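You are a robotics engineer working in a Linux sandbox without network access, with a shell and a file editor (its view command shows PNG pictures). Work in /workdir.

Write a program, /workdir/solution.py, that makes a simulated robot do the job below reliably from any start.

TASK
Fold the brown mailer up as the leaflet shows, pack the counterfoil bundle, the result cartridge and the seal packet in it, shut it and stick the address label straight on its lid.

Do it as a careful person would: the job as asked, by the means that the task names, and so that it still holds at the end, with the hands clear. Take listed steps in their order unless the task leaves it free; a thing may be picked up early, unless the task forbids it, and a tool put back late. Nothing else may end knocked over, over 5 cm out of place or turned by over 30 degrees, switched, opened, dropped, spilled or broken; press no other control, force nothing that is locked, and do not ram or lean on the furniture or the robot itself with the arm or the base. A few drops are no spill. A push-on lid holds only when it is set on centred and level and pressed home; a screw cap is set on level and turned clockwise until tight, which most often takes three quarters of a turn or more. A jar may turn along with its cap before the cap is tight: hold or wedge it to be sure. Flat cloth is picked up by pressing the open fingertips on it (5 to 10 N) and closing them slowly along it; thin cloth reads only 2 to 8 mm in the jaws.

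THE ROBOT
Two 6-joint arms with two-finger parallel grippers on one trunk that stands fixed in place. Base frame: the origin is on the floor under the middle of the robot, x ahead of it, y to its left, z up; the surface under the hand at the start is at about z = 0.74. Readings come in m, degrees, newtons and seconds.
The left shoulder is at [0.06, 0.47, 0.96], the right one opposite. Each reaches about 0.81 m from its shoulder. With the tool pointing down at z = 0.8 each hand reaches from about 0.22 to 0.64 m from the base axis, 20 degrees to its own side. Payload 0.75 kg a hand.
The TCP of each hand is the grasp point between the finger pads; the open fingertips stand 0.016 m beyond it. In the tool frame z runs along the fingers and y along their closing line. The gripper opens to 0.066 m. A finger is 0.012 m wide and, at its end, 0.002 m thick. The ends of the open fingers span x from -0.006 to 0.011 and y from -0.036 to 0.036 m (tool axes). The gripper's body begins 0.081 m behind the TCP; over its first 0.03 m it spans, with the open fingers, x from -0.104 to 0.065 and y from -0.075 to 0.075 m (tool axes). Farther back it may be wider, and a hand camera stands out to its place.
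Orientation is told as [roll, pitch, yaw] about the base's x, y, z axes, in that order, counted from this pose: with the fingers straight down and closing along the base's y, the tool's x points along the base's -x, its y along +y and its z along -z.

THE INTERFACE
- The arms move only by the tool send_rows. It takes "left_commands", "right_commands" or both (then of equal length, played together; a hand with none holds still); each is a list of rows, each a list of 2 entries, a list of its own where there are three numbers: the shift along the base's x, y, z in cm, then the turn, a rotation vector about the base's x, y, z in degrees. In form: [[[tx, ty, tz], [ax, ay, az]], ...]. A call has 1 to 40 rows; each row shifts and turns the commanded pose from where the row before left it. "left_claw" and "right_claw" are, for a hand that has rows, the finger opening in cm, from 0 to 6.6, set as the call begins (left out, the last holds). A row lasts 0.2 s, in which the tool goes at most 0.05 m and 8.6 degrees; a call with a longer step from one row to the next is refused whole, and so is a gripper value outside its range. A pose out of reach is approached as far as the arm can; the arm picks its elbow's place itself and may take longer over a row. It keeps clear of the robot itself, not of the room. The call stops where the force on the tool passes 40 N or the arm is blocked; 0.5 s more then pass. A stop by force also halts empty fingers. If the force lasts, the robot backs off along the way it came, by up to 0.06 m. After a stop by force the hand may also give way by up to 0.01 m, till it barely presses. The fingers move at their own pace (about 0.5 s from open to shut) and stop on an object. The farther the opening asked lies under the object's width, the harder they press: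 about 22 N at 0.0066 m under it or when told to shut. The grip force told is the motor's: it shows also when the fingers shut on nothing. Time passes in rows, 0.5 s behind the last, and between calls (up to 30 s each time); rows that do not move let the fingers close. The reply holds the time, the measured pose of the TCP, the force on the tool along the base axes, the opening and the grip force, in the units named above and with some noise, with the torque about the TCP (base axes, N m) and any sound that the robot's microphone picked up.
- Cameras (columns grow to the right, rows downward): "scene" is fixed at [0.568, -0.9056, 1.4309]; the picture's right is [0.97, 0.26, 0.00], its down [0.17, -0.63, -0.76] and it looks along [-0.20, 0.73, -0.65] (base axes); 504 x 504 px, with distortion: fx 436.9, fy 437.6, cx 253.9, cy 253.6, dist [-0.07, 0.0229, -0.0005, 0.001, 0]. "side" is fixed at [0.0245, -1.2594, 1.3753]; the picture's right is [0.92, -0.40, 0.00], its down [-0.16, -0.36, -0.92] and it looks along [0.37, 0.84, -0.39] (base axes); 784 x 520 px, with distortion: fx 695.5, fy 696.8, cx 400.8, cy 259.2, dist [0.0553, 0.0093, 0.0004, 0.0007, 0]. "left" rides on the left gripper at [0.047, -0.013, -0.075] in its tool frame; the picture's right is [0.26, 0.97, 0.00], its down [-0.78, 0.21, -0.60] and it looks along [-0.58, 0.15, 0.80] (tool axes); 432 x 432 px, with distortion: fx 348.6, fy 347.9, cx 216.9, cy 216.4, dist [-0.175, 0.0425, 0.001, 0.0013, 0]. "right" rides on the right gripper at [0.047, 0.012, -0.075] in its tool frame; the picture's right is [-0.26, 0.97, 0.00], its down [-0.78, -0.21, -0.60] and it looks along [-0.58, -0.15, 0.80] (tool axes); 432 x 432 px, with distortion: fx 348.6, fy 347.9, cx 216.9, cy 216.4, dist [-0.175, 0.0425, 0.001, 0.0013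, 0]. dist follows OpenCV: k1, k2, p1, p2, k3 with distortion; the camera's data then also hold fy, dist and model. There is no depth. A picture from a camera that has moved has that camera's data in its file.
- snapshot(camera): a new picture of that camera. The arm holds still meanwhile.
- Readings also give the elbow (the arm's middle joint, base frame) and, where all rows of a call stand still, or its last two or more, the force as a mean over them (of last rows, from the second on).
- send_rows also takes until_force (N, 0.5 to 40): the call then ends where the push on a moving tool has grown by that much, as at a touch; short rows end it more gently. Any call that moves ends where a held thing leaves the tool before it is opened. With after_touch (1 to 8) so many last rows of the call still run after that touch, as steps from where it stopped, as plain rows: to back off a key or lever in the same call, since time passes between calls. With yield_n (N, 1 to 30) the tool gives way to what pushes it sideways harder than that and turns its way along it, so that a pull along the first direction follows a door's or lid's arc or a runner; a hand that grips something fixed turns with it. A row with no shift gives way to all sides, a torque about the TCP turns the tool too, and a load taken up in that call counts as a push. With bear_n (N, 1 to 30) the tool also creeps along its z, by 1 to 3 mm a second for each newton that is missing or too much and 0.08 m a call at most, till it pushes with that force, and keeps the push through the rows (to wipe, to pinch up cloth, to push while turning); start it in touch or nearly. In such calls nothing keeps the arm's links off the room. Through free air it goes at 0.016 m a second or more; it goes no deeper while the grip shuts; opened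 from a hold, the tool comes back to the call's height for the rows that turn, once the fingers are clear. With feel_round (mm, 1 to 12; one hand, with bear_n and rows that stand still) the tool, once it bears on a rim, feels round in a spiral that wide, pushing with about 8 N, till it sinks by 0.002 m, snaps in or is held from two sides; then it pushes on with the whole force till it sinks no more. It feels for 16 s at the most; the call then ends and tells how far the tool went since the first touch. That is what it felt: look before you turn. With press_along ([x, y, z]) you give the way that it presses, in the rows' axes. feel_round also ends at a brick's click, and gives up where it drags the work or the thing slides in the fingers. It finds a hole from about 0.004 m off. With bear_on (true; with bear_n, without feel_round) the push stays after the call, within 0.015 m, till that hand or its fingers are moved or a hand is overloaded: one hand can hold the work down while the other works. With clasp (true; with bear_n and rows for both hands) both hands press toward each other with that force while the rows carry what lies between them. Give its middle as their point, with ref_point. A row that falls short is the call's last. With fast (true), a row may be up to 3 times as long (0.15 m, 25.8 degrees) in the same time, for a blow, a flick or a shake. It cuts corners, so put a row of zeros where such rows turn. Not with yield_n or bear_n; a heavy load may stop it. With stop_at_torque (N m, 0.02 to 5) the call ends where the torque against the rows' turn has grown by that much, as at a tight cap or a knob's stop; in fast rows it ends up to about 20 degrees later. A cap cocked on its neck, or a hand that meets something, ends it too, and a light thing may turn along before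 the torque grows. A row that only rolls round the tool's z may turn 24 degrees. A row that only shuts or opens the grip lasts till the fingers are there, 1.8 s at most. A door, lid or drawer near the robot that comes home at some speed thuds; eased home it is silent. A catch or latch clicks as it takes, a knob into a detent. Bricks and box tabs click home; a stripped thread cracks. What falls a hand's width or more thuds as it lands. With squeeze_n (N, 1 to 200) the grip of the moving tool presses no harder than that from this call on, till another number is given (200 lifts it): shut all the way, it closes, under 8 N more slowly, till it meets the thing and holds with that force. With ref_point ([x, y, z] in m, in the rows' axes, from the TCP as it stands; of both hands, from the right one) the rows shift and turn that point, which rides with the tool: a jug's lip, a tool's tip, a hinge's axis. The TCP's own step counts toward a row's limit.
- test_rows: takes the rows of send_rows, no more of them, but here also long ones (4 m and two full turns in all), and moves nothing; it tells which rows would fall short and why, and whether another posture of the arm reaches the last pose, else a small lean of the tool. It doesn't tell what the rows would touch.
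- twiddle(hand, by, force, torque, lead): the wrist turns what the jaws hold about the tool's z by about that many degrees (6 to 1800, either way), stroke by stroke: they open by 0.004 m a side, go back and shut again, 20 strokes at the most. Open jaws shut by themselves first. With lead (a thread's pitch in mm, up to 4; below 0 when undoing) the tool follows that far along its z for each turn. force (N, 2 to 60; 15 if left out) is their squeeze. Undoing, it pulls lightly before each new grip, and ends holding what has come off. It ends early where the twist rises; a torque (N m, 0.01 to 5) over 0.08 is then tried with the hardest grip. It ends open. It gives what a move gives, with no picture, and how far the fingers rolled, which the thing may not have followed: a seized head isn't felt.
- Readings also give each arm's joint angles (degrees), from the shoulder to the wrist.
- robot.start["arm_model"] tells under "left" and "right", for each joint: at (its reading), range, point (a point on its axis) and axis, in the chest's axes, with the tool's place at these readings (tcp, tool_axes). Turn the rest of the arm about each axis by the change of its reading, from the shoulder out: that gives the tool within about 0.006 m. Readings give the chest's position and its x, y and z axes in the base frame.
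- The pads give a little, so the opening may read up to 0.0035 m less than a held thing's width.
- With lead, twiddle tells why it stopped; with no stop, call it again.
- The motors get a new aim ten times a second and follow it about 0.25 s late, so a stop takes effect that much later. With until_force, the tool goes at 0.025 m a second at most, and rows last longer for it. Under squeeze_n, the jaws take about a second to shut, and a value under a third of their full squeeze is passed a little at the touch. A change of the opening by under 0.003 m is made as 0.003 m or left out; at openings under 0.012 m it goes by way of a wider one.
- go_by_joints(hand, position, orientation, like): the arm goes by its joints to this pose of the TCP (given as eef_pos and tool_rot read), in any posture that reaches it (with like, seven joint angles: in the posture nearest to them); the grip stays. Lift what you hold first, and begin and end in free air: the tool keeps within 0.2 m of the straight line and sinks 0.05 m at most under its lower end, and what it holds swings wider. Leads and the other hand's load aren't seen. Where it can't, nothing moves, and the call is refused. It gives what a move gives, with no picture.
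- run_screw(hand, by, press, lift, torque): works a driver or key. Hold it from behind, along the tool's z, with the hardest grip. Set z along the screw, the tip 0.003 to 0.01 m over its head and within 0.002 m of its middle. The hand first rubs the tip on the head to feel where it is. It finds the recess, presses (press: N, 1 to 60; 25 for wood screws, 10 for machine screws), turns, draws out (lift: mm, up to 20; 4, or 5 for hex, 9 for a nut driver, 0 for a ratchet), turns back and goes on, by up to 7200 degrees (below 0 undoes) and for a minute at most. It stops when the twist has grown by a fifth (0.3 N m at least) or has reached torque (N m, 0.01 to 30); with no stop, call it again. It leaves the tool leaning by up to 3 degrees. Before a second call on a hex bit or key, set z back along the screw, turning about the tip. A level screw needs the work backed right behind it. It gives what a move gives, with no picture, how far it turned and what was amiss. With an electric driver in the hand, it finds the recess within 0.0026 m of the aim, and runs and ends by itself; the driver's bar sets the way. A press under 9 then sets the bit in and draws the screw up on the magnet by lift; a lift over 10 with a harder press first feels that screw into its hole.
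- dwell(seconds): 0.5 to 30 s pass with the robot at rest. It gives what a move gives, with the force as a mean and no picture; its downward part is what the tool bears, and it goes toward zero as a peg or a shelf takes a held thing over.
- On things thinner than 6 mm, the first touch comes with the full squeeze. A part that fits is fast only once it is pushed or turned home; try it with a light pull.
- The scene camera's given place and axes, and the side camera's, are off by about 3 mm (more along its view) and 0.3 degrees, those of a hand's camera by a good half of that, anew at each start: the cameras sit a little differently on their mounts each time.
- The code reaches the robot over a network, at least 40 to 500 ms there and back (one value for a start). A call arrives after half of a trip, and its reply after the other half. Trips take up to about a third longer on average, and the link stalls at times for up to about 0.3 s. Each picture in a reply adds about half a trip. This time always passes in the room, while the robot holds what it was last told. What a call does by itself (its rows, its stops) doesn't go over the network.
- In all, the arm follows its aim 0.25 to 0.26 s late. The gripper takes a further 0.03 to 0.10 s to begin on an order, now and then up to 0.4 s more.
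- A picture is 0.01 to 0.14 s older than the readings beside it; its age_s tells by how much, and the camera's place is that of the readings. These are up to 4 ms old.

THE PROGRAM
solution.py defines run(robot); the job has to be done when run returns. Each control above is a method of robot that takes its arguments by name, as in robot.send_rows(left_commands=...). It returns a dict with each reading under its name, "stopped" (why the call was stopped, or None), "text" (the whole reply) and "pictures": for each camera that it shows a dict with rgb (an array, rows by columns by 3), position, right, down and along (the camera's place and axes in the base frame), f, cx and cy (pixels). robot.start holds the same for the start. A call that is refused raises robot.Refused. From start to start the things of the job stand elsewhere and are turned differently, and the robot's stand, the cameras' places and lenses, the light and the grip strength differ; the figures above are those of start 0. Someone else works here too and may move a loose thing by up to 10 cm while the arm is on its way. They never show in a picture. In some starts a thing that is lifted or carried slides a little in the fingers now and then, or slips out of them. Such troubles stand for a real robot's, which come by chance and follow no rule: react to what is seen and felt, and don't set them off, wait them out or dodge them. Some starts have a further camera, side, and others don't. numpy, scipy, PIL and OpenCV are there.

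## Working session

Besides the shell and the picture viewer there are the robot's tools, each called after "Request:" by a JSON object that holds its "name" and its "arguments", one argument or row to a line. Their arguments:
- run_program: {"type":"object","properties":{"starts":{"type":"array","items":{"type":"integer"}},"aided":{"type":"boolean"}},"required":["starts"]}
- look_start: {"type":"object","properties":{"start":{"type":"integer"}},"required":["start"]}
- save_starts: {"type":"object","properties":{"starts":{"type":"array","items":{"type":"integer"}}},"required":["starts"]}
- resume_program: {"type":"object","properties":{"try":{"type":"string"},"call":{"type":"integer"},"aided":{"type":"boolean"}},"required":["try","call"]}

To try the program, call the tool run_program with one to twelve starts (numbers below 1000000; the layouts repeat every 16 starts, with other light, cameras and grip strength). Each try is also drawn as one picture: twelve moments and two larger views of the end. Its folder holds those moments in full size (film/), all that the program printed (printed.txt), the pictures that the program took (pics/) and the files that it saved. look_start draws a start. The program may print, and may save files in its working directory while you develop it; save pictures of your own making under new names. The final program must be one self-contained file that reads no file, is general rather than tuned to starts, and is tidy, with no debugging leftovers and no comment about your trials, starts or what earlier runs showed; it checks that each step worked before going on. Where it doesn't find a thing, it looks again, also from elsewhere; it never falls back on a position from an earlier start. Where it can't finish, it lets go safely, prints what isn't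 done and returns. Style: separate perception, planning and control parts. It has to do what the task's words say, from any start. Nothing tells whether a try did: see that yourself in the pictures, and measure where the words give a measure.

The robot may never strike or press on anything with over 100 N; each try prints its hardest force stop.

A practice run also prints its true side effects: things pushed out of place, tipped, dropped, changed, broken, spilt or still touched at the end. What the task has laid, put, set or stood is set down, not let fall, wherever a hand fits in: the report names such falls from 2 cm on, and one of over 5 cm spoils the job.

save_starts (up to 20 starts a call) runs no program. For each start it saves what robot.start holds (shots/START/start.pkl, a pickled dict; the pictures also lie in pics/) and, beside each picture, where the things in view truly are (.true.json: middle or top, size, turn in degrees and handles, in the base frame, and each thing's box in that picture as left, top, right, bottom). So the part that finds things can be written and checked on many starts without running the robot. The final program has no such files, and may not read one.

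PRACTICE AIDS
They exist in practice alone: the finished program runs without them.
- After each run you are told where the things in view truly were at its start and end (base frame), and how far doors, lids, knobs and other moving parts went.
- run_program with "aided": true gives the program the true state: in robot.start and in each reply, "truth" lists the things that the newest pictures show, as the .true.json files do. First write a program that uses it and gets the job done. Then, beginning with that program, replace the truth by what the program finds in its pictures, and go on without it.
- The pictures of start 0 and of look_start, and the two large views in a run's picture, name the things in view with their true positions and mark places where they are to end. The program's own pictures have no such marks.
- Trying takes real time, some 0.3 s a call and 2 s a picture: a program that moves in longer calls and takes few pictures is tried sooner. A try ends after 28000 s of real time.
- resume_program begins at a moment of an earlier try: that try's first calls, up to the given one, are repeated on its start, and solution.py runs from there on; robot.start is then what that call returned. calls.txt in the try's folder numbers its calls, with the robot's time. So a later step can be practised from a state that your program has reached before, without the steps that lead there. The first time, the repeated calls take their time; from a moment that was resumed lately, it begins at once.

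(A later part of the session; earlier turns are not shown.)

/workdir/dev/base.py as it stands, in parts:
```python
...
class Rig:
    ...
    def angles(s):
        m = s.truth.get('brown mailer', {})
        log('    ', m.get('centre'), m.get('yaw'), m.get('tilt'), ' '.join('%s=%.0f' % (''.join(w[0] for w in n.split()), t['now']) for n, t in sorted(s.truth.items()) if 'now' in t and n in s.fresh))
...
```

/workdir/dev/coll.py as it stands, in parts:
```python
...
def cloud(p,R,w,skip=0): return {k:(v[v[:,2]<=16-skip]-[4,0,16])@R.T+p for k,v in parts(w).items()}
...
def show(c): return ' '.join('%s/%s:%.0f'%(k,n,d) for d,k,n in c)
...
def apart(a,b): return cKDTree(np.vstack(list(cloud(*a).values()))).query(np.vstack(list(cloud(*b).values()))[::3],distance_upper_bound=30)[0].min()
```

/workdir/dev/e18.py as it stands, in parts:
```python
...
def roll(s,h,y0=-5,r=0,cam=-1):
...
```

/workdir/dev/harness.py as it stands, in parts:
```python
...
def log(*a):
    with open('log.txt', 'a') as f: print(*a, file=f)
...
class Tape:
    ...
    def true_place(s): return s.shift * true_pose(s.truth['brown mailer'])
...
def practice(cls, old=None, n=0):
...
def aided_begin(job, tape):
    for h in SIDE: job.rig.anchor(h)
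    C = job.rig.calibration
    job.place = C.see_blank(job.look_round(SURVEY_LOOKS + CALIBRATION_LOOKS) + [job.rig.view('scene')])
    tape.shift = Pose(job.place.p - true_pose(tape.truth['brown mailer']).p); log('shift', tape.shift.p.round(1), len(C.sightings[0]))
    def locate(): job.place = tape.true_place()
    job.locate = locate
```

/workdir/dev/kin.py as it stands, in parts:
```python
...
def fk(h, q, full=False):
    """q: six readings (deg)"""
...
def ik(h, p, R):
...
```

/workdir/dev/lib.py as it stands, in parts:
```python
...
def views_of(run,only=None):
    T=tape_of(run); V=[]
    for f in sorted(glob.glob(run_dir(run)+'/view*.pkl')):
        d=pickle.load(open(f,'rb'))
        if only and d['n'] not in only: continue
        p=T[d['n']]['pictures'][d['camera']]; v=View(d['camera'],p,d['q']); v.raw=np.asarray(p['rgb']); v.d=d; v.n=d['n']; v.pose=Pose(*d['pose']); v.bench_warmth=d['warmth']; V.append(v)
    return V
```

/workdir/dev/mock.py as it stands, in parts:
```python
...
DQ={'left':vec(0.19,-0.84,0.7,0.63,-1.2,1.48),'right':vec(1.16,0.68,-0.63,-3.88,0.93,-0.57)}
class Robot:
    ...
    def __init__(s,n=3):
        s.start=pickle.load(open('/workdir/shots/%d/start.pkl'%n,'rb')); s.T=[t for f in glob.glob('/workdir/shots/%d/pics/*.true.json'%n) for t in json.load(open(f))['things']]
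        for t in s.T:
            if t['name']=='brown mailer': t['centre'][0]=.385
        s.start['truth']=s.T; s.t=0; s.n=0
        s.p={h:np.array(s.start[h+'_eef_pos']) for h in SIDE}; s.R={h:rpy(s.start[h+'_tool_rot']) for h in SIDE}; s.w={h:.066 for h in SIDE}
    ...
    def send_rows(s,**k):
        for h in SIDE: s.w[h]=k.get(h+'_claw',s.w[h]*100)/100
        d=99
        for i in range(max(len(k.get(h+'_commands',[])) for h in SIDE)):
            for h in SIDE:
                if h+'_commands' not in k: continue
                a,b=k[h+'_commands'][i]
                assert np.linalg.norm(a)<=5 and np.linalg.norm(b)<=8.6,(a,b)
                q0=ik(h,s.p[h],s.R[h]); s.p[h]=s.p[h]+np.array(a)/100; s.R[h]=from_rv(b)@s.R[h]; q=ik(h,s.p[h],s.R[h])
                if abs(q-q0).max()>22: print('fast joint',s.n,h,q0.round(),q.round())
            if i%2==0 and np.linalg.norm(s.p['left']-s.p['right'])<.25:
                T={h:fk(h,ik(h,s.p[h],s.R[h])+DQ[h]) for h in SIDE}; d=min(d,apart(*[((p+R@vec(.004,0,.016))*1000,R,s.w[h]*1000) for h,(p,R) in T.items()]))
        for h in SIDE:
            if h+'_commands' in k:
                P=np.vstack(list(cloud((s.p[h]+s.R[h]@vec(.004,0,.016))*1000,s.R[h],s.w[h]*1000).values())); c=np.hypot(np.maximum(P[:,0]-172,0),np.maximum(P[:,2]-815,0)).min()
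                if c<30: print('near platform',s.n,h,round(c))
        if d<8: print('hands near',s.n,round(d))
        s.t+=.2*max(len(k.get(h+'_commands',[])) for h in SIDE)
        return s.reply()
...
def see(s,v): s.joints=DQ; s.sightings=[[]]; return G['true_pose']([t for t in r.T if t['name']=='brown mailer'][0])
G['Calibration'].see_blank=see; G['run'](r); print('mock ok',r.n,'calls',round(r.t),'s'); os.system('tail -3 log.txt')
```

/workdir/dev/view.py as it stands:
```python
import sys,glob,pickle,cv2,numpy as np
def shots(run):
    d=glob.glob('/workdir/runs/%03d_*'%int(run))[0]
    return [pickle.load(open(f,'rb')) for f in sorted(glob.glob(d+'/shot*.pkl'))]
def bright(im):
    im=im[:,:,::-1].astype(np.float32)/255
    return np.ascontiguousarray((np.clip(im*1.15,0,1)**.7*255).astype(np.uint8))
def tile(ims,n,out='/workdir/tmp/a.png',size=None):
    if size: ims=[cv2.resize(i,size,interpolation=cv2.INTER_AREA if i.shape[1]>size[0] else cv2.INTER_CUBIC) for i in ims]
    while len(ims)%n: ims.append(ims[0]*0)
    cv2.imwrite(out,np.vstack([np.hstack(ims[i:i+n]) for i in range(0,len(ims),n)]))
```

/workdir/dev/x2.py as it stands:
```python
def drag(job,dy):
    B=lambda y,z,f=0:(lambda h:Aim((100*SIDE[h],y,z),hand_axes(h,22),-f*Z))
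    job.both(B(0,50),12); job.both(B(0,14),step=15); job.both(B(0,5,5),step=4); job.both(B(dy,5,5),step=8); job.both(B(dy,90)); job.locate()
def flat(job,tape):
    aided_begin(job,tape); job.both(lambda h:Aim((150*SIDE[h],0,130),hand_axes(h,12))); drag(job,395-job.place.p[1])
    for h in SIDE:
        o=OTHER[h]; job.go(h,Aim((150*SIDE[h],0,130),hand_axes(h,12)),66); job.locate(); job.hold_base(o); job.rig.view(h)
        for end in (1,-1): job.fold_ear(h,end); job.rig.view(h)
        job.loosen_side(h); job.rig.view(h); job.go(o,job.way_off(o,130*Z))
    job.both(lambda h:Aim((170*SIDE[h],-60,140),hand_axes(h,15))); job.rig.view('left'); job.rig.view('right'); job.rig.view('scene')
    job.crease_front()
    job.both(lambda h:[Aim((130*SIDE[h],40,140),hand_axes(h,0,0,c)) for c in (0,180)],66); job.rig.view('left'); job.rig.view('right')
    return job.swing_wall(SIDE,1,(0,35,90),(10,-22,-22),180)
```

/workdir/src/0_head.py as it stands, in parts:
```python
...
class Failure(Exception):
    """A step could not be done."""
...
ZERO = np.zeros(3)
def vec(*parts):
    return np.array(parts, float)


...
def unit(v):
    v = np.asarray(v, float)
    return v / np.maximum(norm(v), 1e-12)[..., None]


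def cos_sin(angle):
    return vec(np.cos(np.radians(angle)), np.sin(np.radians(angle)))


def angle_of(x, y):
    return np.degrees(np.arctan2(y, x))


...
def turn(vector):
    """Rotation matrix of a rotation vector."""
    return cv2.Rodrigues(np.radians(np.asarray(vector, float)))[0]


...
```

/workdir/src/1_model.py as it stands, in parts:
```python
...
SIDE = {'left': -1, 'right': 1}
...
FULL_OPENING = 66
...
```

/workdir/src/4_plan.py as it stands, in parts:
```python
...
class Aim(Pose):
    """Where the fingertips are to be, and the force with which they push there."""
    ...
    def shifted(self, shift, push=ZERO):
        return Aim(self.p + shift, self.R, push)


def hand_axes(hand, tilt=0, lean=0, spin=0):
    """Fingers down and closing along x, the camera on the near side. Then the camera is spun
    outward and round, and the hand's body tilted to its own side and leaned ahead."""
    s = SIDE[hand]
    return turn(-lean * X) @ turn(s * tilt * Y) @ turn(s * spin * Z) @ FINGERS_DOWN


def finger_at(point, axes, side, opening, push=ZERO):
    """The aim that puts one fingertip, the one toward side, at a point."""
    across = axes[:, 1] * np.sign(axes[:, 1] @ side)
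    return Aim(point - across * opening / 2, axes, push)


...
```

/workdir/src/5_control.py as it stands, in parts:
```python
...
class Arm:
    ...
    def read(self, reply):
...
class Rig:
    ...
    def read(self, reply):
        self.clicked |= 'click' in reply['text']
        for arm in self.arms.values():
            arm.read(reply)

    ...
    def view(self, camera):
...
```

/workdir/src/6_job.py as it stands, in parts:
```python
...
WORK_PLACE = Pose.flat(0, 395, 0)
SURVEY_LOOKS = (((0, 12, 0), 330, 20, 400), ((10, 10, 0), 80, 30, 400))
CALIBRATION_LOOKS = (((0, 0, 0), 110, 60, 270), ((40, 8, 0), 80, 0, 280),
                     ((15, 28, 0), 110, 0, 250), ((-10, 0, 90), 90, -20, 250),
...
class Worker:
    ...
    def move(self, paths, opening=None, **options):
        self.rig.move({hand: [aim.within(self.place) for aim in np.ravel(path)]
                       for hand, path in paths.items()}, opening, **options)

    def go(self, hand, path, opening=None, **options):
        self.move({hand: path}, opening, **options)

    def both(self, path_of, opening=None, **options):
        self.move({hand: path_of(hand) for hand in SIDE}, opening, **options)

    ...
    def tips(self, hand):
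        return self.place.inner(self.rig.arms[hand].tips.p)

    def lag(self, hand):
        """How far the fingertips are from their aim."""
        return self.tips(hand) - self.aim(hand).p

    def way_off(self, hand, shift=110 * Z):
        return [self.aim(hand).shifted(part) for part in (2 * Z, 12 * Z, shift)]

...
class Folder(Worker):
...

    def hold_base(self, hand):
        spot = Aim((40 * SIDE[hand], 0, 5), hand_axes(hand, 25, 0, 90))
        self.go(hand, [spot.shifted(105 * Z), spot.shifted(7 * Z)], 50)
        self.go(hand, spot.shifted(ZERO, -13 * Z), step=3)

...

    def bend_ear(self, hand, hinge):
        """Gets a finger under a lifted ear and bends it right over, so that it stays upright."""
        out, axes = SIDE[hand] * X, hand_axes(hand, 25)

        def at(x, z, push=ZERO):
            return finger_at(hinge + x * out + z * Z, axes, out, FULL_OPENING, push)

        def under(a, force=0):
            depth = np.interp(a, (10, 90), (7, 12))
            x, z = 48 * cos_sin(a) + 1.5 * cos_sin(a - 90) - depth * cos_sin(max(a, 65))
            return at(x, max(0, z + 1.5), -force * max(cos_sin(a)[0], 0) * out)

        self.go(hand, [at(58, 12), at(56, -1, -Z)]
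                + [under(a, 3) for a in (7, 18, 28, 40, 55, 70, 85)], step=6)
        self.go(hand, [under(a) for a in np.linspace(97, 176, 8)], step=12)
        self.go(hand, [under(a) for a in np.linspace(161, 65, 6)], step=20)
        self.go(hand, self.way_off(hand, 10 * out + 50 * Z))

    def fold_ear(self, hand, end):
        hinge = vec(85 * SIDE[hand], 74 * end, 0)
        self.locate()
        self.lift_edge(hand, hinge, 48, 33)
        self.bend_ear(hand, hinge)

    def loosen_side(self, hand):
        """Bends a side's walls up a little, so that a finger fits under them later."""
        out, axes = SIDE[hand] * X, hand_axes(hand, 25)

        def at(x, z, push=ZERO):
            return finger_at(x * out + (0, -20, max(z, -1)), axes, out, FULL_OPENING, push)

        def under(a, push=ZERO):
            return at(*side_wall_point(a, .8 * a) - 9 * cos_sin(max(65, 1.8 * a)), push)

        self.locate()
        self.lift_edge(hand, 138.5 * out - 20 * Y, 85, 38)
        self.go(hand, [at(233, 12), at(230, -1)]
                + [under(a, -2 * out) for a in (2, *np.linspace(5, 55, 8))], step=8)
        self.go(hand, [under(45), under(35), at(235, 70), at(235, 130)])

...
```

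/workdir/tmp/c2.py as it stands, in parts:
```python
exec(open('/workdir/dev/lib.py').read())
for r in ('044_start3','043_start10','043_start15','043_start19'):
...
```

```bash
cd /workdir && ./lg | grep -v lift_edge | tail -n +8 | cut -c1-150
```

```text
shift [3.4 1.  0. ] 15
25 flat |L -151,0,130 e-1,-1,0 F5,5,-2 w66 |R 150,-3,130 e0,-1,0 F-4,5,-2 w66 | box=4,338,1
26 drag |L -102,1,49 e-2,0,-1 F0,-1,2 w12 |R 103,-3,49 e3,-2,-1 F0,0,2 w12 | 
27 drag |L -101,1,13 e-1,0,-1 F0,2,2 w12 |R 100,-3,12 e1,-2,-2 F0,1,2 w12 | 
28 drag |L -102,0,5 e-2,-1,0 F-7,-4,16 w12 |R 102,-3,5 e2,-2,0 F8,-5,17 w12 | 
29 drag |L -98,2,6 e1,-7,1 F-7,-8,15 w12 |R 99,0,5 e-1,-7,0 F7,-10,16 w12 | box=3,387,1
30 drag |L -101,9,90 e-2,0,0 F1,0,-4 w12 |R 103,8,89 e2,1,-1 F0,-1,-3 w12 | 
31 flat |L -151,-1,129 e-1,-1,-1 F5,4,-2 w66 | 
32 hold_base |R 40,-2,11 e0,-2,-1 F-1,1,2 w50 | 
33 hold_base |R 41,-3,5 e1,-3,0 F4,-4,20 w50 | 
40 bend_ear |L -65,75,50 e-4,2,-2 F-6,-6,1 w66 | lbe=76
41 bend_ear |L -24,76,22 e-3,2,3 F-7,-7,8 w66 | lbe=172
42 bend_ear |L -75,72,48 e-1,-1,0 F5,7,-5 w66 | lbe=89
43 bend_ear |L -84,71,98 e0,-1,-1 F6,8,-4 w66 | 
50 bend_ear |L -65,-73,51 e-3,1,-1 F-5,-4,2 w66 | lfe=77
51 bend_ear |L -23,-73,21 e-1,1,2 F-5,-3,4 w66 | lfe=172
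52 bend_ear |L -75,-73,49 e0,0,0 F5,3,-5 w66 | lfe=88
53 bend_ear |L -85,-74,99 e-1,0,0 F5,3,-3 w66 | 
60 loosen_si |L -92,-20,129 e-1,1,0 F-5,-4,1 w66 | liw=10 low=60 lwt=21
61 loosen_si |L -208,-22,144 e-2,-1,0 F0,1,-4 w66 | liw=2 lwt=9
63 flat |R 40,-3,135 e2,-1,0 F-1,1,-4 w50 | low=26
64 flat |R 150,-2,130 e1,-1,0 F-4,4,-2 w66 | 
65 hold_base |L -41,-1,11 e-1,-1,-1 F0,0,1 w50 | 
66 hold_base |L -43,-1,5 e-2,-1,0 F-5,-4,22 w49 | box=6,389,1
73 bend_ear |R 65,75,49 e5,2,-2 F5,-5,1 w66 | rbe=77
74 bend_ear |R 22,77,22 e3,4,3 F9,-7,8 w66 | rbe=172
75 bend_ear |R 73,74,49 e1,1,0 F-4,7,-3 w66 | rbe=89
76 bend_ear |R 84,74,99 e2,1,1 F-4,6,-3 w66 | 
93 bend_ear |R 64,-73,51 e3,1,0 F5,-4,2 w66 | rfe=78
94 bend_ear |R 22,-72,22 e2,2,2 F6,-3,7 w66 | rfe=172
95 bend_ear |R 72,-75,48 e0,-1,-1 F-5,4,-4 w66 | rfe=89 box=6,390,1
96 bend_ear |R 83,-75,97 e1,-1,-2 F-4,3,-2 w66 | 
103 loosen_si |R 92,-21,129 e1,0,-1 F4,-4,0 w66 | riw=12 row=59 rwt=22
104 loosen_si |R 207,-19,145 e1,2,1 F0,2,-4 w66 | riw=4 rwt=10
106 flat |L -40,-4,134 e0,-2,-1 F0,0,-3 w50 | row=25
107 flat |L -169,-62,140 e0,-1,0 F5,3,-2 w50 |R 172,-61,139 e1,0,-1 F3,-4,0 w66 | 
111 swing_wal |L -85,-65,42 e0,-1,1 F0,0,2 w26 |R 85,-64,41 e0,-1,0 F0,0,1 w26 | 
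112 swing_wal |L -85,-65,41 e1,-1,0 F2,-1,4 w2 |R 84,-64,41 e0,-1,-1 F0,0,3 w2 | lfe=91 box=6,391,1
113 swing_wal |L -85,-51,44 e1,-3,1 F-6,-3,9 w2 |R 84,-52,43 e0,-1,-1 F5,-3,7 w2 | fw=18 box=5,390,2
114 swing_wal |L -84,-37,42 e2,-2,1 F-5,-4,12 w2 |R 85,-39,41 e0,-1,0 F3,-4,10 w2 | fw=36
115 swing_wal |L -85,-24,36 e1,-1,2 F-5,-4,12 w2 |R 85,-26,34 e1,0,-1 F4,-4,11 w2 | fw=55
116 crease_fr |L -84,-47,44 e1,-1,1 F7,5,-3 w2 |R 85,-46,43 e0,0,0 F-5,5,-3 w2 | fw=25 box=5,391,1
117 crease_fr |L -84,-46,44 e1,-1,2 F0,0,0 w26 |R 86,-45,44 e1,0,1 F-5,4,-4 w26 | lfe=88
118 crease_fr |L -84,-46,114 e1,-1,1 F1,0,-4 w26 |R 85,-46,113 e0,0,0 F0,1,-4 w26 | 
119 swing_wal |L -85,-47,42 e0,-2,-1 F1,1,2 w26 |R 85,-48,42 e0,-2,-1 F0,0,2 w26 | 
120 swing_wal |L -85,-47,41 e1,-2,-2 F3,0,5 w2 |R 84,-48,41 e0,-2,-2 F1,0,3 w2 | lfe=91 rfe=91 box=6,391,1
121 swing_wal |L -85,-33,37 e1,-3,0 F-4,-4,9 w2 |R 83,-35,38 e0,-3,0 F5,-5,8 w2 | fw=45 box=6,391,2
122 swing_wal |L -86,-18,27 e0,-1,-1 F-3,-2,10 w2 |R 85,-21,27 e1,0,-1 F3,-4,9 w2 | fw=70 lfe=89
123 swing_wal |L -86,-10,12 e0,0,-1 F-4,-6,9 w2 |R 85,-13,12 e2,0,-2 F5,-6,11 w2 | rfe=89 fw=93
124 crease_fr |L -85,-28,38 e0,-2,0 F7,4,0 w2 |R 85,-30,39 e0,-1,0 F-5,4,-3 w2 | fw=50 box=5,386,2 tilt=2
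125 crease_fr |L -86,-28,38 e0,-2,0 F-2,0,0 w26 |R 86,-30,38 e1,-1,0 F-6,3,-4 w26 | fw=46 tilt=0
126 crease_fr |L -85,-28,108 e0,-3,-1 F0,1,-3 w26 |R 84,-30,109 e0,-1,0 F-1,0,-4 w26 | 
127 flat |L -128,46,140 e1,-1,0 F7,7,-1 w66 |R 130,41,141 e-1,-1,1 F-6,5,-2 w66 | 
130 swing_wal |L -85,64,44 e0,0,2 F0,1,2 w26 |R 86,63,40 e1,0,-1 F-1,1,2 w26 | 
131 swing_wal |L -85,63,43 e0,0,1 F2,2,4 w2 |R 86,63,40 e1,0,-2 F-1,1,3 w2 | 
132 swing_wal |L -86,45,43 e0,-1,1 F7,4,2 w2 |R 86,46,42 e2,0,-1 F-6,6,0 w2 | bw=27 box=6,382,2
133 swing_wal |L -87,40,42 e0,9,10 F4,5,12 w2 |R 86,42,40 e3,8,8 F-6,8,7 w2 | bw=33 fw=45 box=6,377,1
134 swing_wal |L -85,13,10 e1,-6,-4 F2,-1,8 w2 |R 85,15,10 e1,-5,-3 F0,-2,10 w2 | bw=84 box=6,378,2
135 run |L -86,11,9 e1,-6,-4 F0,-1,0 w2 |R 86,14,7 e2,-6,-7 F-1,-1,17 w2 | bw=89 box=6,379,1
136 run |L -86,11,9 e0,-6,-4 F-1,-1,2 w20 | low=22 row=22 bw=91
137 run |L -85,-19,104 e0,-1,1 F7,3,-2 w20 | bw=90
138 run |L -124,5,84 e-1,-1,0 F-1,-4,3 w64 | bw=91
140 run |L -79,5,78 e-6,5,-2 F-5,-4,3 w64 | lbe=107 llw=-4 low=14 lwt=7 row=16 box=7,379,1 tilt=5
142 run |L -77,5,71 e-4,4,-2 F-4,-4,3 w64 | lbe=122 llw=-1 tilt=3
143 run |L -77,-1,59 e-5,-1,-13 F-2,-2,3 w64 | low=16 box=6,380,1 tilt=1
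144 run |L -78,-3,54 e-6,-3,-18 F0,1,11 w64 | lbe=116
146 run |R 87,13,5 e3,-6,-8 F0,-1,5 w2 | 
147 run |R 80,14,6 e0,-6,-7 F-1,0,1 w20 | lbe=94 lfe=83 bw=45 fw=46 box=10,379,1
148 run |R 79,-17,103 e-1,-2,0 F-5,3,-2 w20 | row=18
150 swing_wal |R 85,-33,37 e0,-2,-1 F-2,0,2 w26 | 
151 swing_wal |R 85,-33,37 e0,-2,-2 F-1,0,3 w2 | 
152 swing_wal |R 85,-26,31 e-1,-2,-1 F6,-4,12 w2 | fw=59 lbe=98 lfe=79 low=13 bw=44 box=8,375,4
153 swing_wal |R 90,-17,21 e1,-1,-2 F2,-2,14 w2 | fw=76 lbe=116 rfe=82 box=5,366,9
154 swing_wal |R 94,-13,11 e2,-2,-2 F3,-3,18 w2 | fw=91 lbe=132 low=10 rfe=78 row=10 bw=38 box=3,359,13
156 run |L -76,32,40 e-17,-1,-30 F-1,3,5 w63 | fw=92 row=7 bw=37
157 run |L -76,33,38 e-17,0,-31 F0,5,1 w63 | lbe=134
158 run |L -76,33,37 e-17,0,-31 F1,5,0 w63 | low=8 bw=36
159 run |R 93,-13,11 e2,-2,-3 F3,-3,2 w2 | lbe=136 box=4,358,14
160 run |R 88,-10,11 e1,-1,-3 F1,-1,1 w20 | fw=52 lbe=130 row=16 box=9,356,14
161 run |R 80,-23,115 e-2,-1,2 F-1,1,-4 w20 | bw=37 lbe=126 liw=0 rfe=80 fw=54 box=10,356,14 tilt=3
```

```bash
cd /workdir && cat > dev/show.py <<'EOF'
exec(open('/workdir/dev/lib.py').read())
run=sys.argv[1]; lo,hi=(list(map(int,sys.argv[2:4]))+[9999])[:2]
V=views_of(run,range(lo,hi+1)); ims=[]
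for v in V:
    im=bright(v.raw); cv2.putText(im,'%d %s'%(v.n,v.camera),(5,20),0,.6,(0,255,0),2); ims.append(im)
n=min(len(ims),4 if len(ims)>6 or len(ims)==4 else 3); s=380 if n>3 else 432
tile(ims,n,size=(s,s))
EOF
python3 dev/show.py 045 139; ./lg | grep lift_edge | sed -n 21,37p; ls runs/045_start3/film
```

```text
78 lift_edge |R 110,-76,21 e0,-2,0 F0,0,2 w66 | 
79 lift_edge |R 108,-75,9 e2,-1,2 F10,-5,17 w66 | 
80 lift_edge |R 99,-75,10 e0,-1,1 F13,-5,3 w66 | 
81 lift_edge |R 82,-80,37 e-10,-6,2 F-1,0,-4 w66 | rfe=8
82 lift_edge |R 111,-74,43 e0,0,-1 F-4,4,-4 w66 | 
83 lift_edge |R 111,-76,19 e2,-2,-2 F0,-1,2 w66 | 
84 lift_edge |R 109,-75,9 e2,-1,2 F11,-8,20 w66 | 
85 lift_edge |R 98,-75,10 e-2,-1,0 F11,-5,3 w66 | box=5,390,1
86 lift_edge |R 82,-78,35 e-8,-4,0 F1,1,-6 w66 | rfe=49
87 lift_edge |R 112,-73,44 e0,1,1 F-4,3,-4 w66 | rfe=21
88 lift_edge |R 113,-76,20 e3,-2,-1 F0,1,2 w66 | 
89 lift_edge |R 110,-75,9 e3,-1,2 F11,-9,19 w66 | 
90 lift_edge |R 88,-77,14 e-13,-2,5 F8,-4,4 w66 | rfe=29
91 lift_edge |R 70,-80,40 e-10,-6,-1 F0,0,-5 w66 | rfe=64
92 lift_edge |R 112,-76,49 e-1,-2,0 F-4,4,-4 w66 | rfe=31
98 lift_edge |R 200,-20,19 e1,0,-2 F0,1,2 w66 | 
99 lift_edge |R 198,-20,9 e1,0,2 F8,-8,18 w66 | 
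00_0s.png
01_21s.png
02_47s.png
03_63s.png
04_79s.png
05_98s.png
06_130s.png
07_154s.png
08_182s.png
09_217s.png
10_269s.png
11_287s.png
```

View /workdir/tmp/a.png

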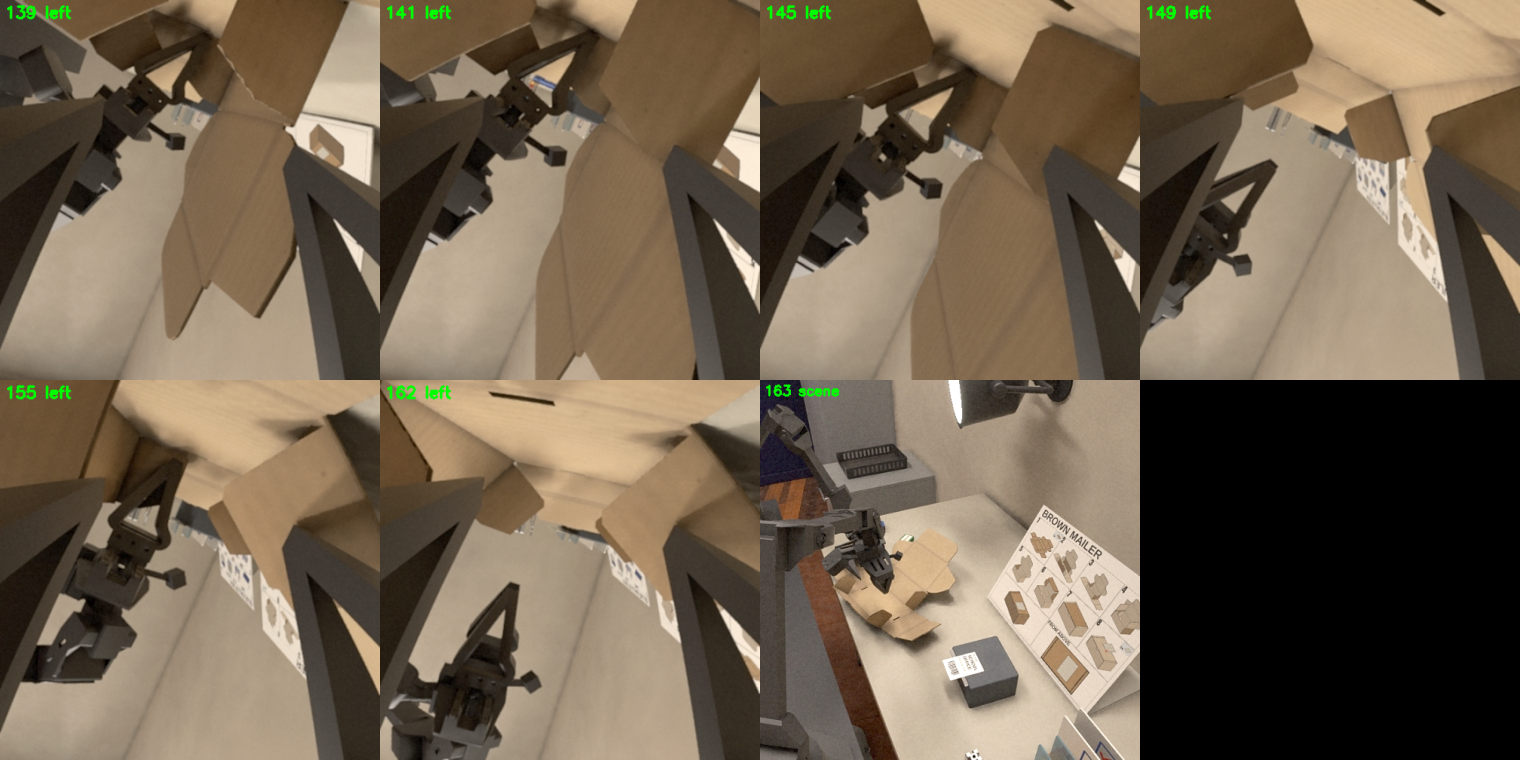

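```bash
cd /workdir && grep -l 'fw=14[0-9]' runs/*/log.txt; f=$(grep -l 'fw=14[0-9]' runs/*/log.txt | tail -1); grep -B9 -A5 'fw=14[0-9]' $f | cut -c1-200 | tail -30; cat dev/e13.py dev/e14.py
```

```text
runs/024_start3/log.txt
front wall 18 [r7.2 z-0.4 h0.0 F5,14][r-2.3 z0.2 h-0.0 F13,3][r-2.2 z2.9 h2.7 F8,-5][r-2.3 z5.4 h5.6 F8,-4][r-2.2 z7.3 h7.4 F8,-6][r-2.4 z10.8 h9.3 F8,-6][r-1.1 z14.1 h12.7 F9,-5][r-1.4 z18.3 h16.4 F8
25  |L -23,-131,118 e-1,-3,0 F1,1,-2 w66 | fw=3 box=393,0,741,-90
31 18 |L -67,-113,11 e-2,0,-2 F-2,-6,-5 w66 | fw=10 lbe=1 lfe=1 lwt=1 rwt=1 box=383,-57,742,-88
32 40 |L -67,-110,29 e-1,-7,-5 F-2,-7,-5 w66 | bw=4 fw=18 low=1 row=1 box=385,-57,745,-88 tilt=4
33 70 |L -65,-93,49 e3,-13,-3 F-6,-8,2 w66 | bw=0 fw=50 box=389,-59,742,-88 tilt=0
34 85 |L -62,-78,54 e5,-14,-1 F-8,-8,1 w66 | fw=65 box=389,-59,741,-88
35 top |L -60,-16,26 e9,-10,19 F-19,-16,28 w66 | fw=146 lfe=-20 low=0 rfe=-20 row=0 box=389,-60,741,-88
37 rest |L -68,-96,98 e0,-1,-2 F1,1,-4 w66 | fw=74 lfe=-11 rfe=-11
41 ear back |L -121,-58,14 e-1,0,0 F6,4,-3 w66 | liw=1
42 ear back |L -122,-64,14 e-2,2,0 F5,5,-3 w66 | fw=68 lfe=-15 box=389,-60,742,-88
43 off |L -123,-30,99 e-3,0,-1 F1,0,-3 w66 | lfe=-11 box=389,-60,741,-88
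44 by ear |L -121,-65,14 e1,2,1 F-1,1,7 w51 | fw=48 lfe=-7 box=389,-60,742,-87
def flat_stage(s):
    g=s.g; s.drag(60)
    for h in SIDE:
        o=OTHER[h]; s.go(h,s.at((150*SX[h],0,130),along_x(h,12)),claw=66); s.sync(); s.press(o,40*SX[o],0,along_y(o,25)); g.snap('scene')
        s.ear(h,1); s.ear(h,-1); s.start_side(h); s.up(o,(0,0,130))
@guard
def run(robot):
    g=begin3(Tape(robot)); s=Work(g); st=g.state; flat_stage(s); g.snap('scene'); s.sync()
    PL=lambda a,f=0,**k:s.on_ear('left',-1,a,along_x('left',0,-12*a/90,1),f,**k); PR=lambda a,f=0,**k:s.on_ear('right',1,a,along_x('right',0,-35*a/90),f,**k)
    g.go(left=[PL(0,u=130),PL(0)],right=[PR(0,u=130),PR(0)],claws={h:.04 for h in SIDE}); st('at ears')
    g.go(claws={h:0 for h in SIDE},squeeze_n=12); st('pinched')
    for a in (15,30,45,60,75,90,96):
        g.go(left=[PL(a-7,5),PL(a,5)],right=[PR(a-7,5),PR(a,5)],step=.004); st(a)
    for c in ('scene','left','right'): g.snap(c)
@guard
def run(robot):
    g=begin3(Tape(robot)); s=Work(g); s.drag(60)
    def trial(h,hinge,L,name,t,N,D):
        way=X*SX[h]; R=along_x(h,t); s.sync(); F=lambda r,z,f=0*Z:s.at(hinge+way*r+Z*z,R,way,f=f); z=-2
        s.go(h,F(L+8,9)); s.go(h,F(L+5,z,-3*Z),step=.004); z+=s.err(h)[2]; z0=z
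        s.go(h,F(L-2,z,-N*way-D*Z),step=.003); e=s.err(h); z+=e[2]
        s.go(h,[F(L-2,z,-N*way),F(L-2.5,z+5,-N*way)],step=.001); e2=s.err(h)
        o='[z%.1f %+.1f r%.1f up%.1f/%.1f]'%(z0,e[2],e@way,L*cs(g.truth[name]['now'])[1],5+e2[2])
        s.go(h,F(L+8,z+6)); return o
    for h in SIDE:
        o=OTHER[h]; s.go(h,s.at((150*SX[h],0,130),along_x(h,12)),claw=66); s.sync(); s.press(o,40*SX[o],0,along_y(o,25)); g.snap('scene')
        for sy,name in ((1,' back ear'),(-1,' front ear')):
            s.go(h,s.at((145*SX[h],74*sy,40),along_x(h,12))); g.snap(h)
            for t in (4,12,22):
                log(h[0],sy,t,*[trial(h,vec(85*SX[h],74*sy,0),48,h+name,t,N,D) for N in (8,14) for D in (1,5)],g.truth[h+name]['now'])
        s.up(h); s.up(o,(0,0,130))
```

```bash
cd /workdir
grep -n -A22 'def .*front' dev/steps.py dev/e1[012].py | cut -c1-220 | head -50; cat dev/e11.py; head -30 runs/024_start3/log.txt | cut -c1-330
```

```text
def run(robot):
    g=begin3(robot); k=Work(g); k.drag(35); st=g.state
    k.press('right',70,32,along_x('right',40)); g.snap('scene')
    k.front_wall('left'); k.sync()
    h='left'; R=along_y(h,15,0); C=lambda x,y,z:k.at((x,y,z),R,(0,1,0))
    k.go(h,C(-120,-30,100)); k.go(h,C(-120,-30,14)); g.snap('scene'); k.go(h,C(-120,-58,14),step=.006); st('ear back'); k.go(h,C(-120,-66,14),step=.006); st('ear back'); k.go(h,[C(-120,-30,14),C(-120,-30,100)]); st('off')
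    k.sync(); k.front_ear('left'); k.sync(); k.back_ear('left'); g.snap('scene')
    k.up('right',(40,0,100)); k.press('left',-55,25,along_x('left',20)); k.sync()
    k.front_ear('right'); k.sync(); k.back_ear('right'); g.snap('scene')
front wall 18 [r7.2 z-0.4 h0.0 F5,14][r-2.3 z0.2 h-0.0 F13,3][r-2.2 z2.9 h2.7 F8,-5][r-2.3 z5.4 h5.6 F8,-4][r-2.2 z7.3 h7.4 F8,-6][r-2.4 z10.8 h9.3 F8,-6][r-1.1 z14.1 h12.7 F9,-5][r-1.4 z18.3 h16.4 F8,-5][r-1.8 z24.5 h22.2 F9,-5] 3.4
25  |L -23,-131,118 e-1,-3,0 F1,1,-2 w66 | fw=3 box=393,0,741,-90
31 18 |L -67,-113,11 e-2,0,-2 F-2,-6,-5 w66 | fw=10 lbe=1 lfe=1 lwt=1 rwt=1 box=383,-57,742,-88
32 40 |L -67,-110,29 e-1,-7,-5 F-2,-7,-5 w66 | bw=4 fw=18 low=1 row=1 box=385,-57,745,-88 tilt=4
33 70 |L -65,-93,49 e3,-13,-3 F-6,-8,2 w66 | bw=0 fw=50 box=389,-59,742,-88 tilt=0
34 85 |L -62,-78,54 e5,-14,-1 F-8,-8,1 w66 | fw=65 box=389,-59,741,-88
35 top |L -60,-16,26 e9,-10,19 F-19,-16,28 w66 | fw=146 lfe=-20 low=0 rfe=-20 row=0 box=389,-60,741,-88
37 rest |L -68,-96,98 e0,-1,-2 F1,1,-4 w66 | fw=74 lfe=-11 rfe=-11
41 ear back |L -121,-58,14 e-1,0,0 F6,4,-3 w66 | liw=1
42 ear back |L -122,-64,14 e-2,2,0 F5,5,-3 w66 | fw=68 lfe=-15 box=389,-60,742,-88
43 off |L -123,-30,99 e-3,0,-1 F1,0,-3 w66 | lfe=-11 box=389,-60,741,-88
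44 by ear |L -121,-65,14 e1,2,1 F-1,1,7 w51 | fw=48 lfe=-7 box=389,-60,742,-87
45 ear 45 |L -118,-29,12 e-1,1,0 F1,-1,2 w50 | fw=58 box=389,-60,741,-87
46 ear 90 |L -93,-16,10 e-1,-2,-2 F-4,-3,2 w50 | fw=78 lfe=-6
47 ear 135 |L -68,-25,11 e-1,0,-1 F-4,-3,2 w50 | fw=74 lfe=-7 rfe=-7
48 ear 175 |L -56,-47,11 e0,-1,-1 F6,5,-4 w50 | 
51 rest |L -118,-21,90 e-1,0,-2 F2,0,-4 w50 | 
```

```bash
cd /workdir && cp src/6_job.py dev/old_6_job_b6.txt && python3 - <<'EOF'
s=open('src/6_job.py').read()
a=s.index("    def hold_base"); b=s.index("    def bend_ear")
s=s[:a]+'''    def hold_base(self, hand, x, y):
        spot = Aim((x, y, 5), hand_axes(hand, 25, 0, 90))
        self.go(hand, [spot.shifted(105 * Z), spot.shifted(7 * Z)], 50)
        self.go(hand, spot.shifted(ZERO, -13 * Z), step=3)

    def lift_edge(self, hand, panel, hinge, out, axes, length, angle, force):
        """Raises the free edge of a flat flap by pushing on it, so that a gap stays under it."""
        def at(x, z, push=ZERO):
            return finger_at(hinge + x * out + z * Z, axes, out, FULL_OPENING, push)

        for force, height in ((force, 80), (force + 2, 40), (force + 4, 40)):
            self.go(hand, [at(length + 8, height), at(length + 8, 12)], FULL_OPENING)
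            self.go(hand, at(length + 5, -2, -3 * Z), step=4)
            floor = self.lag(hand)[2] - 2
            self.go(hand, at(length - 2, floor, -force * out - 3 * Z), step=3)
            floor, slack = floor + self.lag(hand)[2], self.lag(hand) @ out - 2
            path = []
            for a in (0, 1.5, 3, *np.linspace(5, angle, 12)):
                c, n = cos_sin(a)
                push = -force * (c * out + n * Z) + min(a / 10, 1.5) * (c * Z - n * out)
                path.append(at(length * c + slack, floor + length * n, push))
            self.go(hand, path, step=5)
            self.go(hand, at(length + 10, floor + length * cos_sin(angle)[1] + 8))
            self.locate()
            if self.angles[panel] > 4:
                return
        raise Failure(f'the {panel} does not lift')

'''+s[b:]
s=s.replace("self.lift_edge(hand, hinge, 48, 33)","self.lift_edge(hand, f'{hand} back ear', hinge, SIDE[hand] * X, hand_axes(hand, 16), 48, 33, 12)")
s=s.replace("self.lift_edge(hand, 138.5 * out - 20 * Y, 85, 38)","self.lift_edge(hand, f'{hand} outer wall', 138.5 * out - 20 * Y, out, hand_axes(hand, 16), 85, 38, 12)")
open('src/6_job.py','w').write(s)
s=open('dev/harness.py').read()
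s=s.replace("def locate(): job.place = tape.true_place()","def locate(): job.place = tape.true_place(); job.angles = {n: t['now'] for n, t in tape.truth.items() if 'now' in t}")
open('dev/harness.py','w').write(s)
s=open('dev/x2.py').read()
open('dev/x2.py','w').write(s[:s.index('def flat')]+'''def begin(job,tape):
    aided_begin(job,tape); job.both(lambda h:Aim((150*SIDE[h],0,130),hand_axes(h,12))); drag(job,412-job.place.p[1])
''')
s=open('dev/mock.py').read()
s=s.replace("t['centre'][0]=.385","t['centre'][0]=.402\n            if 'now' in t: t['now']=10")
open('dev/mock.py','w').write(s)
EOF
cat > dev/x4.py <<'EOF'
def front(job):
    h='left'; hinge=vec(-45,-51.5,0); out=-Y
    job.go(h,Aim((-150,-60,130),hand_axes(h,5,0,90)),66); job.locate(); job.hold_base('right',-10,45); job.rig.view(h); job.rig.view('scene')
    job.lift_edge(h,'front wall',hinge,out,hand_axes(h,0,-16,90),65,36,17)
    def at(x,z,push=ZERO,tilt=0): return finger_at(hinge+x*out+z*Z,hand_axes(h,tilt,-25,90),out,30,push)
    def under(a,radial=0,tangent=0):
        x,z=65*cos_sin(a)+1.5*cos_sin(a-90)-8*cos_sin(max(a,65)); c,n=cos_sin(a)
        return at(x,max(0,z+1.5),-radial*(c*out+n*Z)+tangent*(c*Z-n*out),np.interp(a,(40,120),(0,13)))
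    job.go(h,[at(76,20),at(74,1)],30)
    job.go(h,[under(a,3,a/12) for a in (7,14,21,28,35,45,55)],step=6)
    job.go(h,[under(a,3,a/11) for a in (65,75,85,95)],step=6)
    job.go(h,[under(a,5,a/11) for a in (105,115,125)],step=6)
    job.go(h,under(128,9,14),step=6)
    def wall(hand):
        p=job.tips(hand)
        if hand==h: p=p-15*turn(25*X)@Y
        return angle_of(-(p[1]+51.5),p[2]-1.5)+1.5
    def on(a,f=0,up=0):
        x,z=57*cos_sin(a)+(3+up)*cos_sin(a-90); c,n=cos_sin(a)
        return Aim((55,-51.5-x,z+1.5),hand_axes('right',25,5,90),f*unit(c*Z+.4*n*Y))
    job.go('right',job.way_off('right',vec(65,10,70))); job.rig.view('scene')
    job.go(h,under(134,8,18),step=6)
    a=wall(h); log('wall',a); job.locate()
    job.go('right',[on(a,0,20),on(a,0,3)],4); job.go('right',on(a,6),step=3)
    for f in (14,18,22,22,25,25,25):
        a,b=wall(h),wall('right'); log('wall',round(a),round(b),f)
        job.move({h:under(a,f*.6*cos_sin(a)[1],f*.95),'right':on(b,f)},rest=2)
        if job.rig.robot.truth['front wall']['now']>168: break
    job.rig.view('scene')
    job.move({h:under(145,6,14),'right':on(145,4)},step=4)
    job.go('right',[on(140,0,12),on(140,0,12).shifted(vec(60,20,80))])
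    job.go(h,[under(a,0,max(0,(a-90)/5)) for a in (130,115,100,85,70)],step=10); job.go(h,job.way_off(h,80*Z)); job.rig.view('scene')
@practice(Folder)
def run(job,tape):
    begin(job,tape); front(job)
EOF
./build x2 x4 && python3 dev/mock.py
```

```text
60 front |R 115,3,130 e0,0,0 F0,0,0 w4 | 
61 front |L -45,-59,61 e0,0,0 F1,1,-1 w30 | 
62 front |L -45,-59,141 e0,0,0 F1,1,-1 w30 | 
near platform 40 left 6
hands near 43 1
hands near 44 2
hands near 45 0
hands near 48 2
hands near 49 5
hands near 50 5
hands near 51 4
hands near 52 4
hands near 53 3
hands near 54 2
hands near 55 2
hands near 56 1
hands near 58 2
hands near 59 2
mock ok 63 calls 91 s
```

```bash
cd /workdir && cat >> dev/coll.py <<'EOF'
def nearest(a,b):
    A,B=cloud(*a),cloud(*b); T={k:cKDTree(v) for k,v in A.items()}
    return min((T[i].query(v[::3],distance_upper_bound=30)[0].min(),i,j) for i in A for j,v in B.items())[1:]
EOF
python3 - <<'EOF'
s=open('/workdir/dev/mock.py').read()
s=s.replace("d=min(d,apart(*[((p+R@vec(.004,0,.016))*1000,R,s.w[h]*1000) for h,(p,R) in T.items()]))","G2=[((p+R@vec(.004,0,.016))*1000,R,s.w[h]*1000) for h,(p,R) in T.items()]; e=apart(*G2)\n                if e<d: d=e; worst=G2")
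s=s.replace("print('hands near',s.n,round(d))","print('hands near',s.n,round(d),*nearest(*worst))").replace("if d<8:","if d<10:")
s=s.replace("P=np.vstack(list(cloud((s.p[h]+s.R[h]@vec(.004,0,.016))*1000,s.R[h],s.w[h]*1000).values()))","p,R=fk(h,ik(h,s.p[h],s.R[h])+DQ[h]); P=np.vstack(list(cloud((p+R@vec(.004,0,.016))*1000,R,s.w[h]*1000).values()))").replace("os.system('tail -3 log.txt')","os.system('tail -3 log.txt | grep -v ^[0-9]')")
open('/workdir/dev/mock.py','w').write(s)
s=open('/workdir/dev/x4.py').read()
s=s.replace("def at(x,z,push=ZERO,tilt=0): return finger_at(hinge+x*out+z*Z,hand_axes(h,tilt,-25,90),out,30,push)","def at(x,z,push=ZERO,tilt=0): return finger_at(hinge+x*out+z*Z,hand_axes(h,tilt,-17-tilt,90),out,36,push)")
s=s.replace("at(74,1)],30)","at(74,1)],36)").replace("15*turn(25*X)@Y","18*turn(30*X)@Y").replace("'right',-10,45","'right',0,50").replace("Aim((55,","Aim((62,").replace("'right',25,5,90","'right',28,8,90")
open('/workdir/dev/x4.py','w').write(s)
s=open('/workdir/src/6_job.py').read()
s=s.replace("spot = Aim((x, y, 5), hand_axes(hand, 25, 0, 90))","spot = Aim((x, y, 5), hand_axes(hand, 28, 0, 90))")
open('/workdir/src/6_job.py','w').write(s)
EOF
./build x2 x4 && python3 dev/mock.py
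```

```text
hands near 8 9 rail rail
near platform 40 left 20
hands near 44 6 rail dummy
hands near 45 4 rail dummy
mock ok 63 calls 91 s
```

```bash
cd /workdir && sed -i "s/'right',0,50/'right',0,58/" dev/x4.py && sed -i "s/spot.shifted(7 \* Z)\], 50)/spot.shifted(7 * Z)], 60)/" src/6_job.py && sed -i 's/((0, 0, 0), 110, 60, 270)/((0, 0, 0), 120, 60, 270)/; s/((10, 10, 0), 80, 30, 400)/((10, 10, 0), 90, 30, 400)/' src/6_job.py && ./build x2 x4 && python3 dev/mock.py
```

```text
near platform 40 left 20
mock ok 63 calls 91 s
```

Request:
{"name": "run_program", "arguments": {
  "starts": [3],
  "aided": true
}}

```text
start 3: the program ran to its end; ended at 81 s after 51 calls; force stops 0; side effects: returns box is still touched; returns box back is still touched; picture: runs/046_start3/film.png
truly, at the start (base frame, m): brown mailer middle [0.337, -0.001, 0.741], turned -89.0 degrees; counterfoil bundle middle [0.413, 0.277, 0.748], turned 15.0 degrees; brown mailer inside top [0.341, -0.001, 0.743], turned -89.0 degrees; result cartridge middle [0.472, 0.382, 0.748], turned -10.0 degrees; seal packet middle [0.528, 0.241, 0.748], turned 38.0 degrees; address label middle [0.43, -0.353, 0.815], turned -99.0 degrees; brown mailer left inner wall middle [0.334, 0.191, 0.741], turned to -0.0 degrees (shut 90.0, open 0.0); brown mailer right front ear middle [0.255, -0.11, 0.741], turned to -0.0 degrees (shut 90.0, open 0.0); brown mailer front wall middle [0.253, -0.002, 0.741], turned to -0.0 degrees (shut 90.0, open 0.0); brown mailer right outer wall middle [0.338, -0.122, 0.741], turned to -0.0 degrees (shut 90.0, open 0.0); brown mailer left wall top middle [0.335, 0.156, 0.741], turned to -0.0 degrees (shut 90.0, open 0.0); brown mailer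 right wall top middle [0.338, -0.158, 0.741], turned to -0.0 degrees (shut 90.0, open 0.0); brown mailer right inner wall middle [0.339, -0.193, 0.741], turned to -0.0 degrees (shut 90.0, open 0.0); brown mailer right back ear middle [0.42, -0.108, 0.741], turned to 0.0 degrees (shut 90.0, open 0.0); brown mailer left outer wall middle [0.335, 0.12, 0.741], turned to -0.0 degrees (shut 90.0, open 0.0); brown mailer left back ear middle [0.418, 0.107, 0.741], turned to 0.0 degrees (shut 90.0, open 0.0)
truly, at the end (base frame, m): brown mailer middle [0.427, -0.005, 0.741], turned -94.0 degrees; counterfoil bundle middle [0.413, 0.277, 0.748], turned 15.0 degrees; brown mailer inside top [0.431, -0.005, 0.743], turned -94.0 degrees; result cartridge middle [0.472, 0.382, 0.748], turned -10.0 degrees; seal packet middle [0.528, 0.241, 0.748], turned 38.0 degrees; address label middle [0.43, -0.353, 0.815], turned -99.0 degrees; brown mailer back wall middle [0.511, -0.011, 0.741], turned to -0.0 degrees (shut 90.0, open 0.0); brown mailer front wall middle [0.344, 0.002, 0.744], turned to 3.8 degrees (shut 90.0, open 0.0); brown mailer left front ear middle [0.353, 0.109, 0.744], turned to 0.0 degrees (shut 90.0, open 0.0); brown mailer right back ear middle [0.501, -0.118, 0.742], turned to 0.1 degrees (shut 90.0, open 0.0); brown mailer left back ear middle [0.518, 0.096, 0.742], turned to 0.1 degrees (shut 90.0, open 0.0); brown mailer lid middle [0.593, -0.018, 0.741], turned to 0.0 degrees (shut 90.0, open 0.0); brown mailer right outer wall middle [0.418, -0.125, 0.742], turned to 0.0 degrees (shut 90.0, open 0.0); brown mailer left outer wall middle [0.436, 0.116, 0.742], turned to 0.1 degrees (shut 90.0, open 0.0); brown mailer right lid wing middle [0.585,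 -0.118, 0.742], turned to 0.1 degrees (shut 90.0, open 0.0); brown mailer right wall top middle [0.415, -0.161, 0.742], turned to 0.1 degrees (shut 90.0, open 0.0)
truly, parts that move: brown mailer left inner wall turns from 90 (shut) to 0 (open) degrees: -0 at the start, -0 to -0 on the way, 0 at the end; brown mailer right front ear turns from 90 (shut) to 0 (open) degrees: -0 at the start, -0 to -0 on the way, 0 at the end; brown mailer front wall turns from 90 (shut) to 0 (open) degrees: -0 at the start, -0 to 3.8 on the way, 3.8 at the end; brown mailer right outer wall turns from 90 (shut) to 0 (open) degrees: -0 at the start, -0 to -0 on the way, 0 at the end; brown mailer left wall top turns from 90 (shut) to 0 (open) degrees: -0 at the start, -0 to 0.1 on the way, 0.1 at the end; brown mailer right wall top turns from 90 (shut) to 0 (open) degrees: -0 at the start, -0 to 0.1 on the way, 0.1 at the end; brown mailer right inner wall turns from 90 (shut) to 0 (open) degrees: -0 at the start, -0 to -0 on the way, 0 at the end; brown mailer right back ear turns from 90 (shut) to 0 (open) degrees: 0 at the start, 0 to 0.1 on the way, 0.1 at the end
```

```bash
cd /workdir && ./lg | tail -n +15 | cut -c1-170; python3 dev/show.py 046 30
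```

```text
31 front |L -151,-60,130 e-1,0,0 F4,5,-2 w66 | 
32 hold_base |R 0,57,11 e0,-1,-1 F-2,1,2 w60 | 
33 hold_base |R 1,56,5 e1,-2,0 F7,-8,20 w59 | 
36 lift_edge |L -46,-95,22 e-1,-2,0 F1,0,2 w66 | 
37 lift_edge |L -47,-92,9 e-2,-2,2 F-13,-7,14 w66 | 
38 lift_edge |L -46,-83,9 e-1,1,0 F-7,-11,5 w66 | box=3,404,1
39 lift_edge |L -59,-58,43 e-14,20,-4 F0,0,-3 w66 | box=4,411,0
40 lift_edge |L -45,-102,56 e-1,1,1 F7,4,-4 w66 | 
41 lift_edge |L -48,-93,19 e-3,0,-2 F-2,-1,2 w66 | 
42 lift_edge |L -46,-91,9 e-1,-1,2 F-7,-5,11 w66 | 
43 lift_edge |L -46,-83,10 e-2,2,0 F-7,-14,4 w66 | box=4,413,-1
44 lift_edge |L -61,-54,43 e-18,24,-5 F0,0,-4 w66 | box=5,419,-2
45 lift_edge |L -44,-104,55 e-1,1,-1 F7,5,-4 w66 | 
46 lift_edge |L -47,-92,22 e-2,1,1 F0,1,2 w66 | 
47 lift_edge |L -47,-92,9 e-2,-3,2 F-9,-7,14 w66 | 
48 lift_edge |L -47,-83,10 e-1,5,1 F-7,-12,1 w66 | fw=1 box=7,423,-3
49 lift_edge |L -66,-51,43 e-21,25,-5 F-1,1,-4 w66 | fw=4 box=8,428,-4
50 lift_edge |L -43,-105,56 e1,1,0 F6,4,-4 w66 | 
ile "solution.py", line 891, in front
    job.lift_edge(h,'front wall',hinge,out,hand_axes(h,0,-16,90),65,36,17)
    ~~~~~~~~~~~~~^^^^^^^^^^^^^^^^^^^^^^^^^^^^^^^^^^^^^^^^^^^^^^^^^^^^^^^^^
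  File "solution.py", line 754, in lift_edge
    raise Failure(f'the {panel} does not lift')
<run_path>.Failure: the front wall does not lift
```

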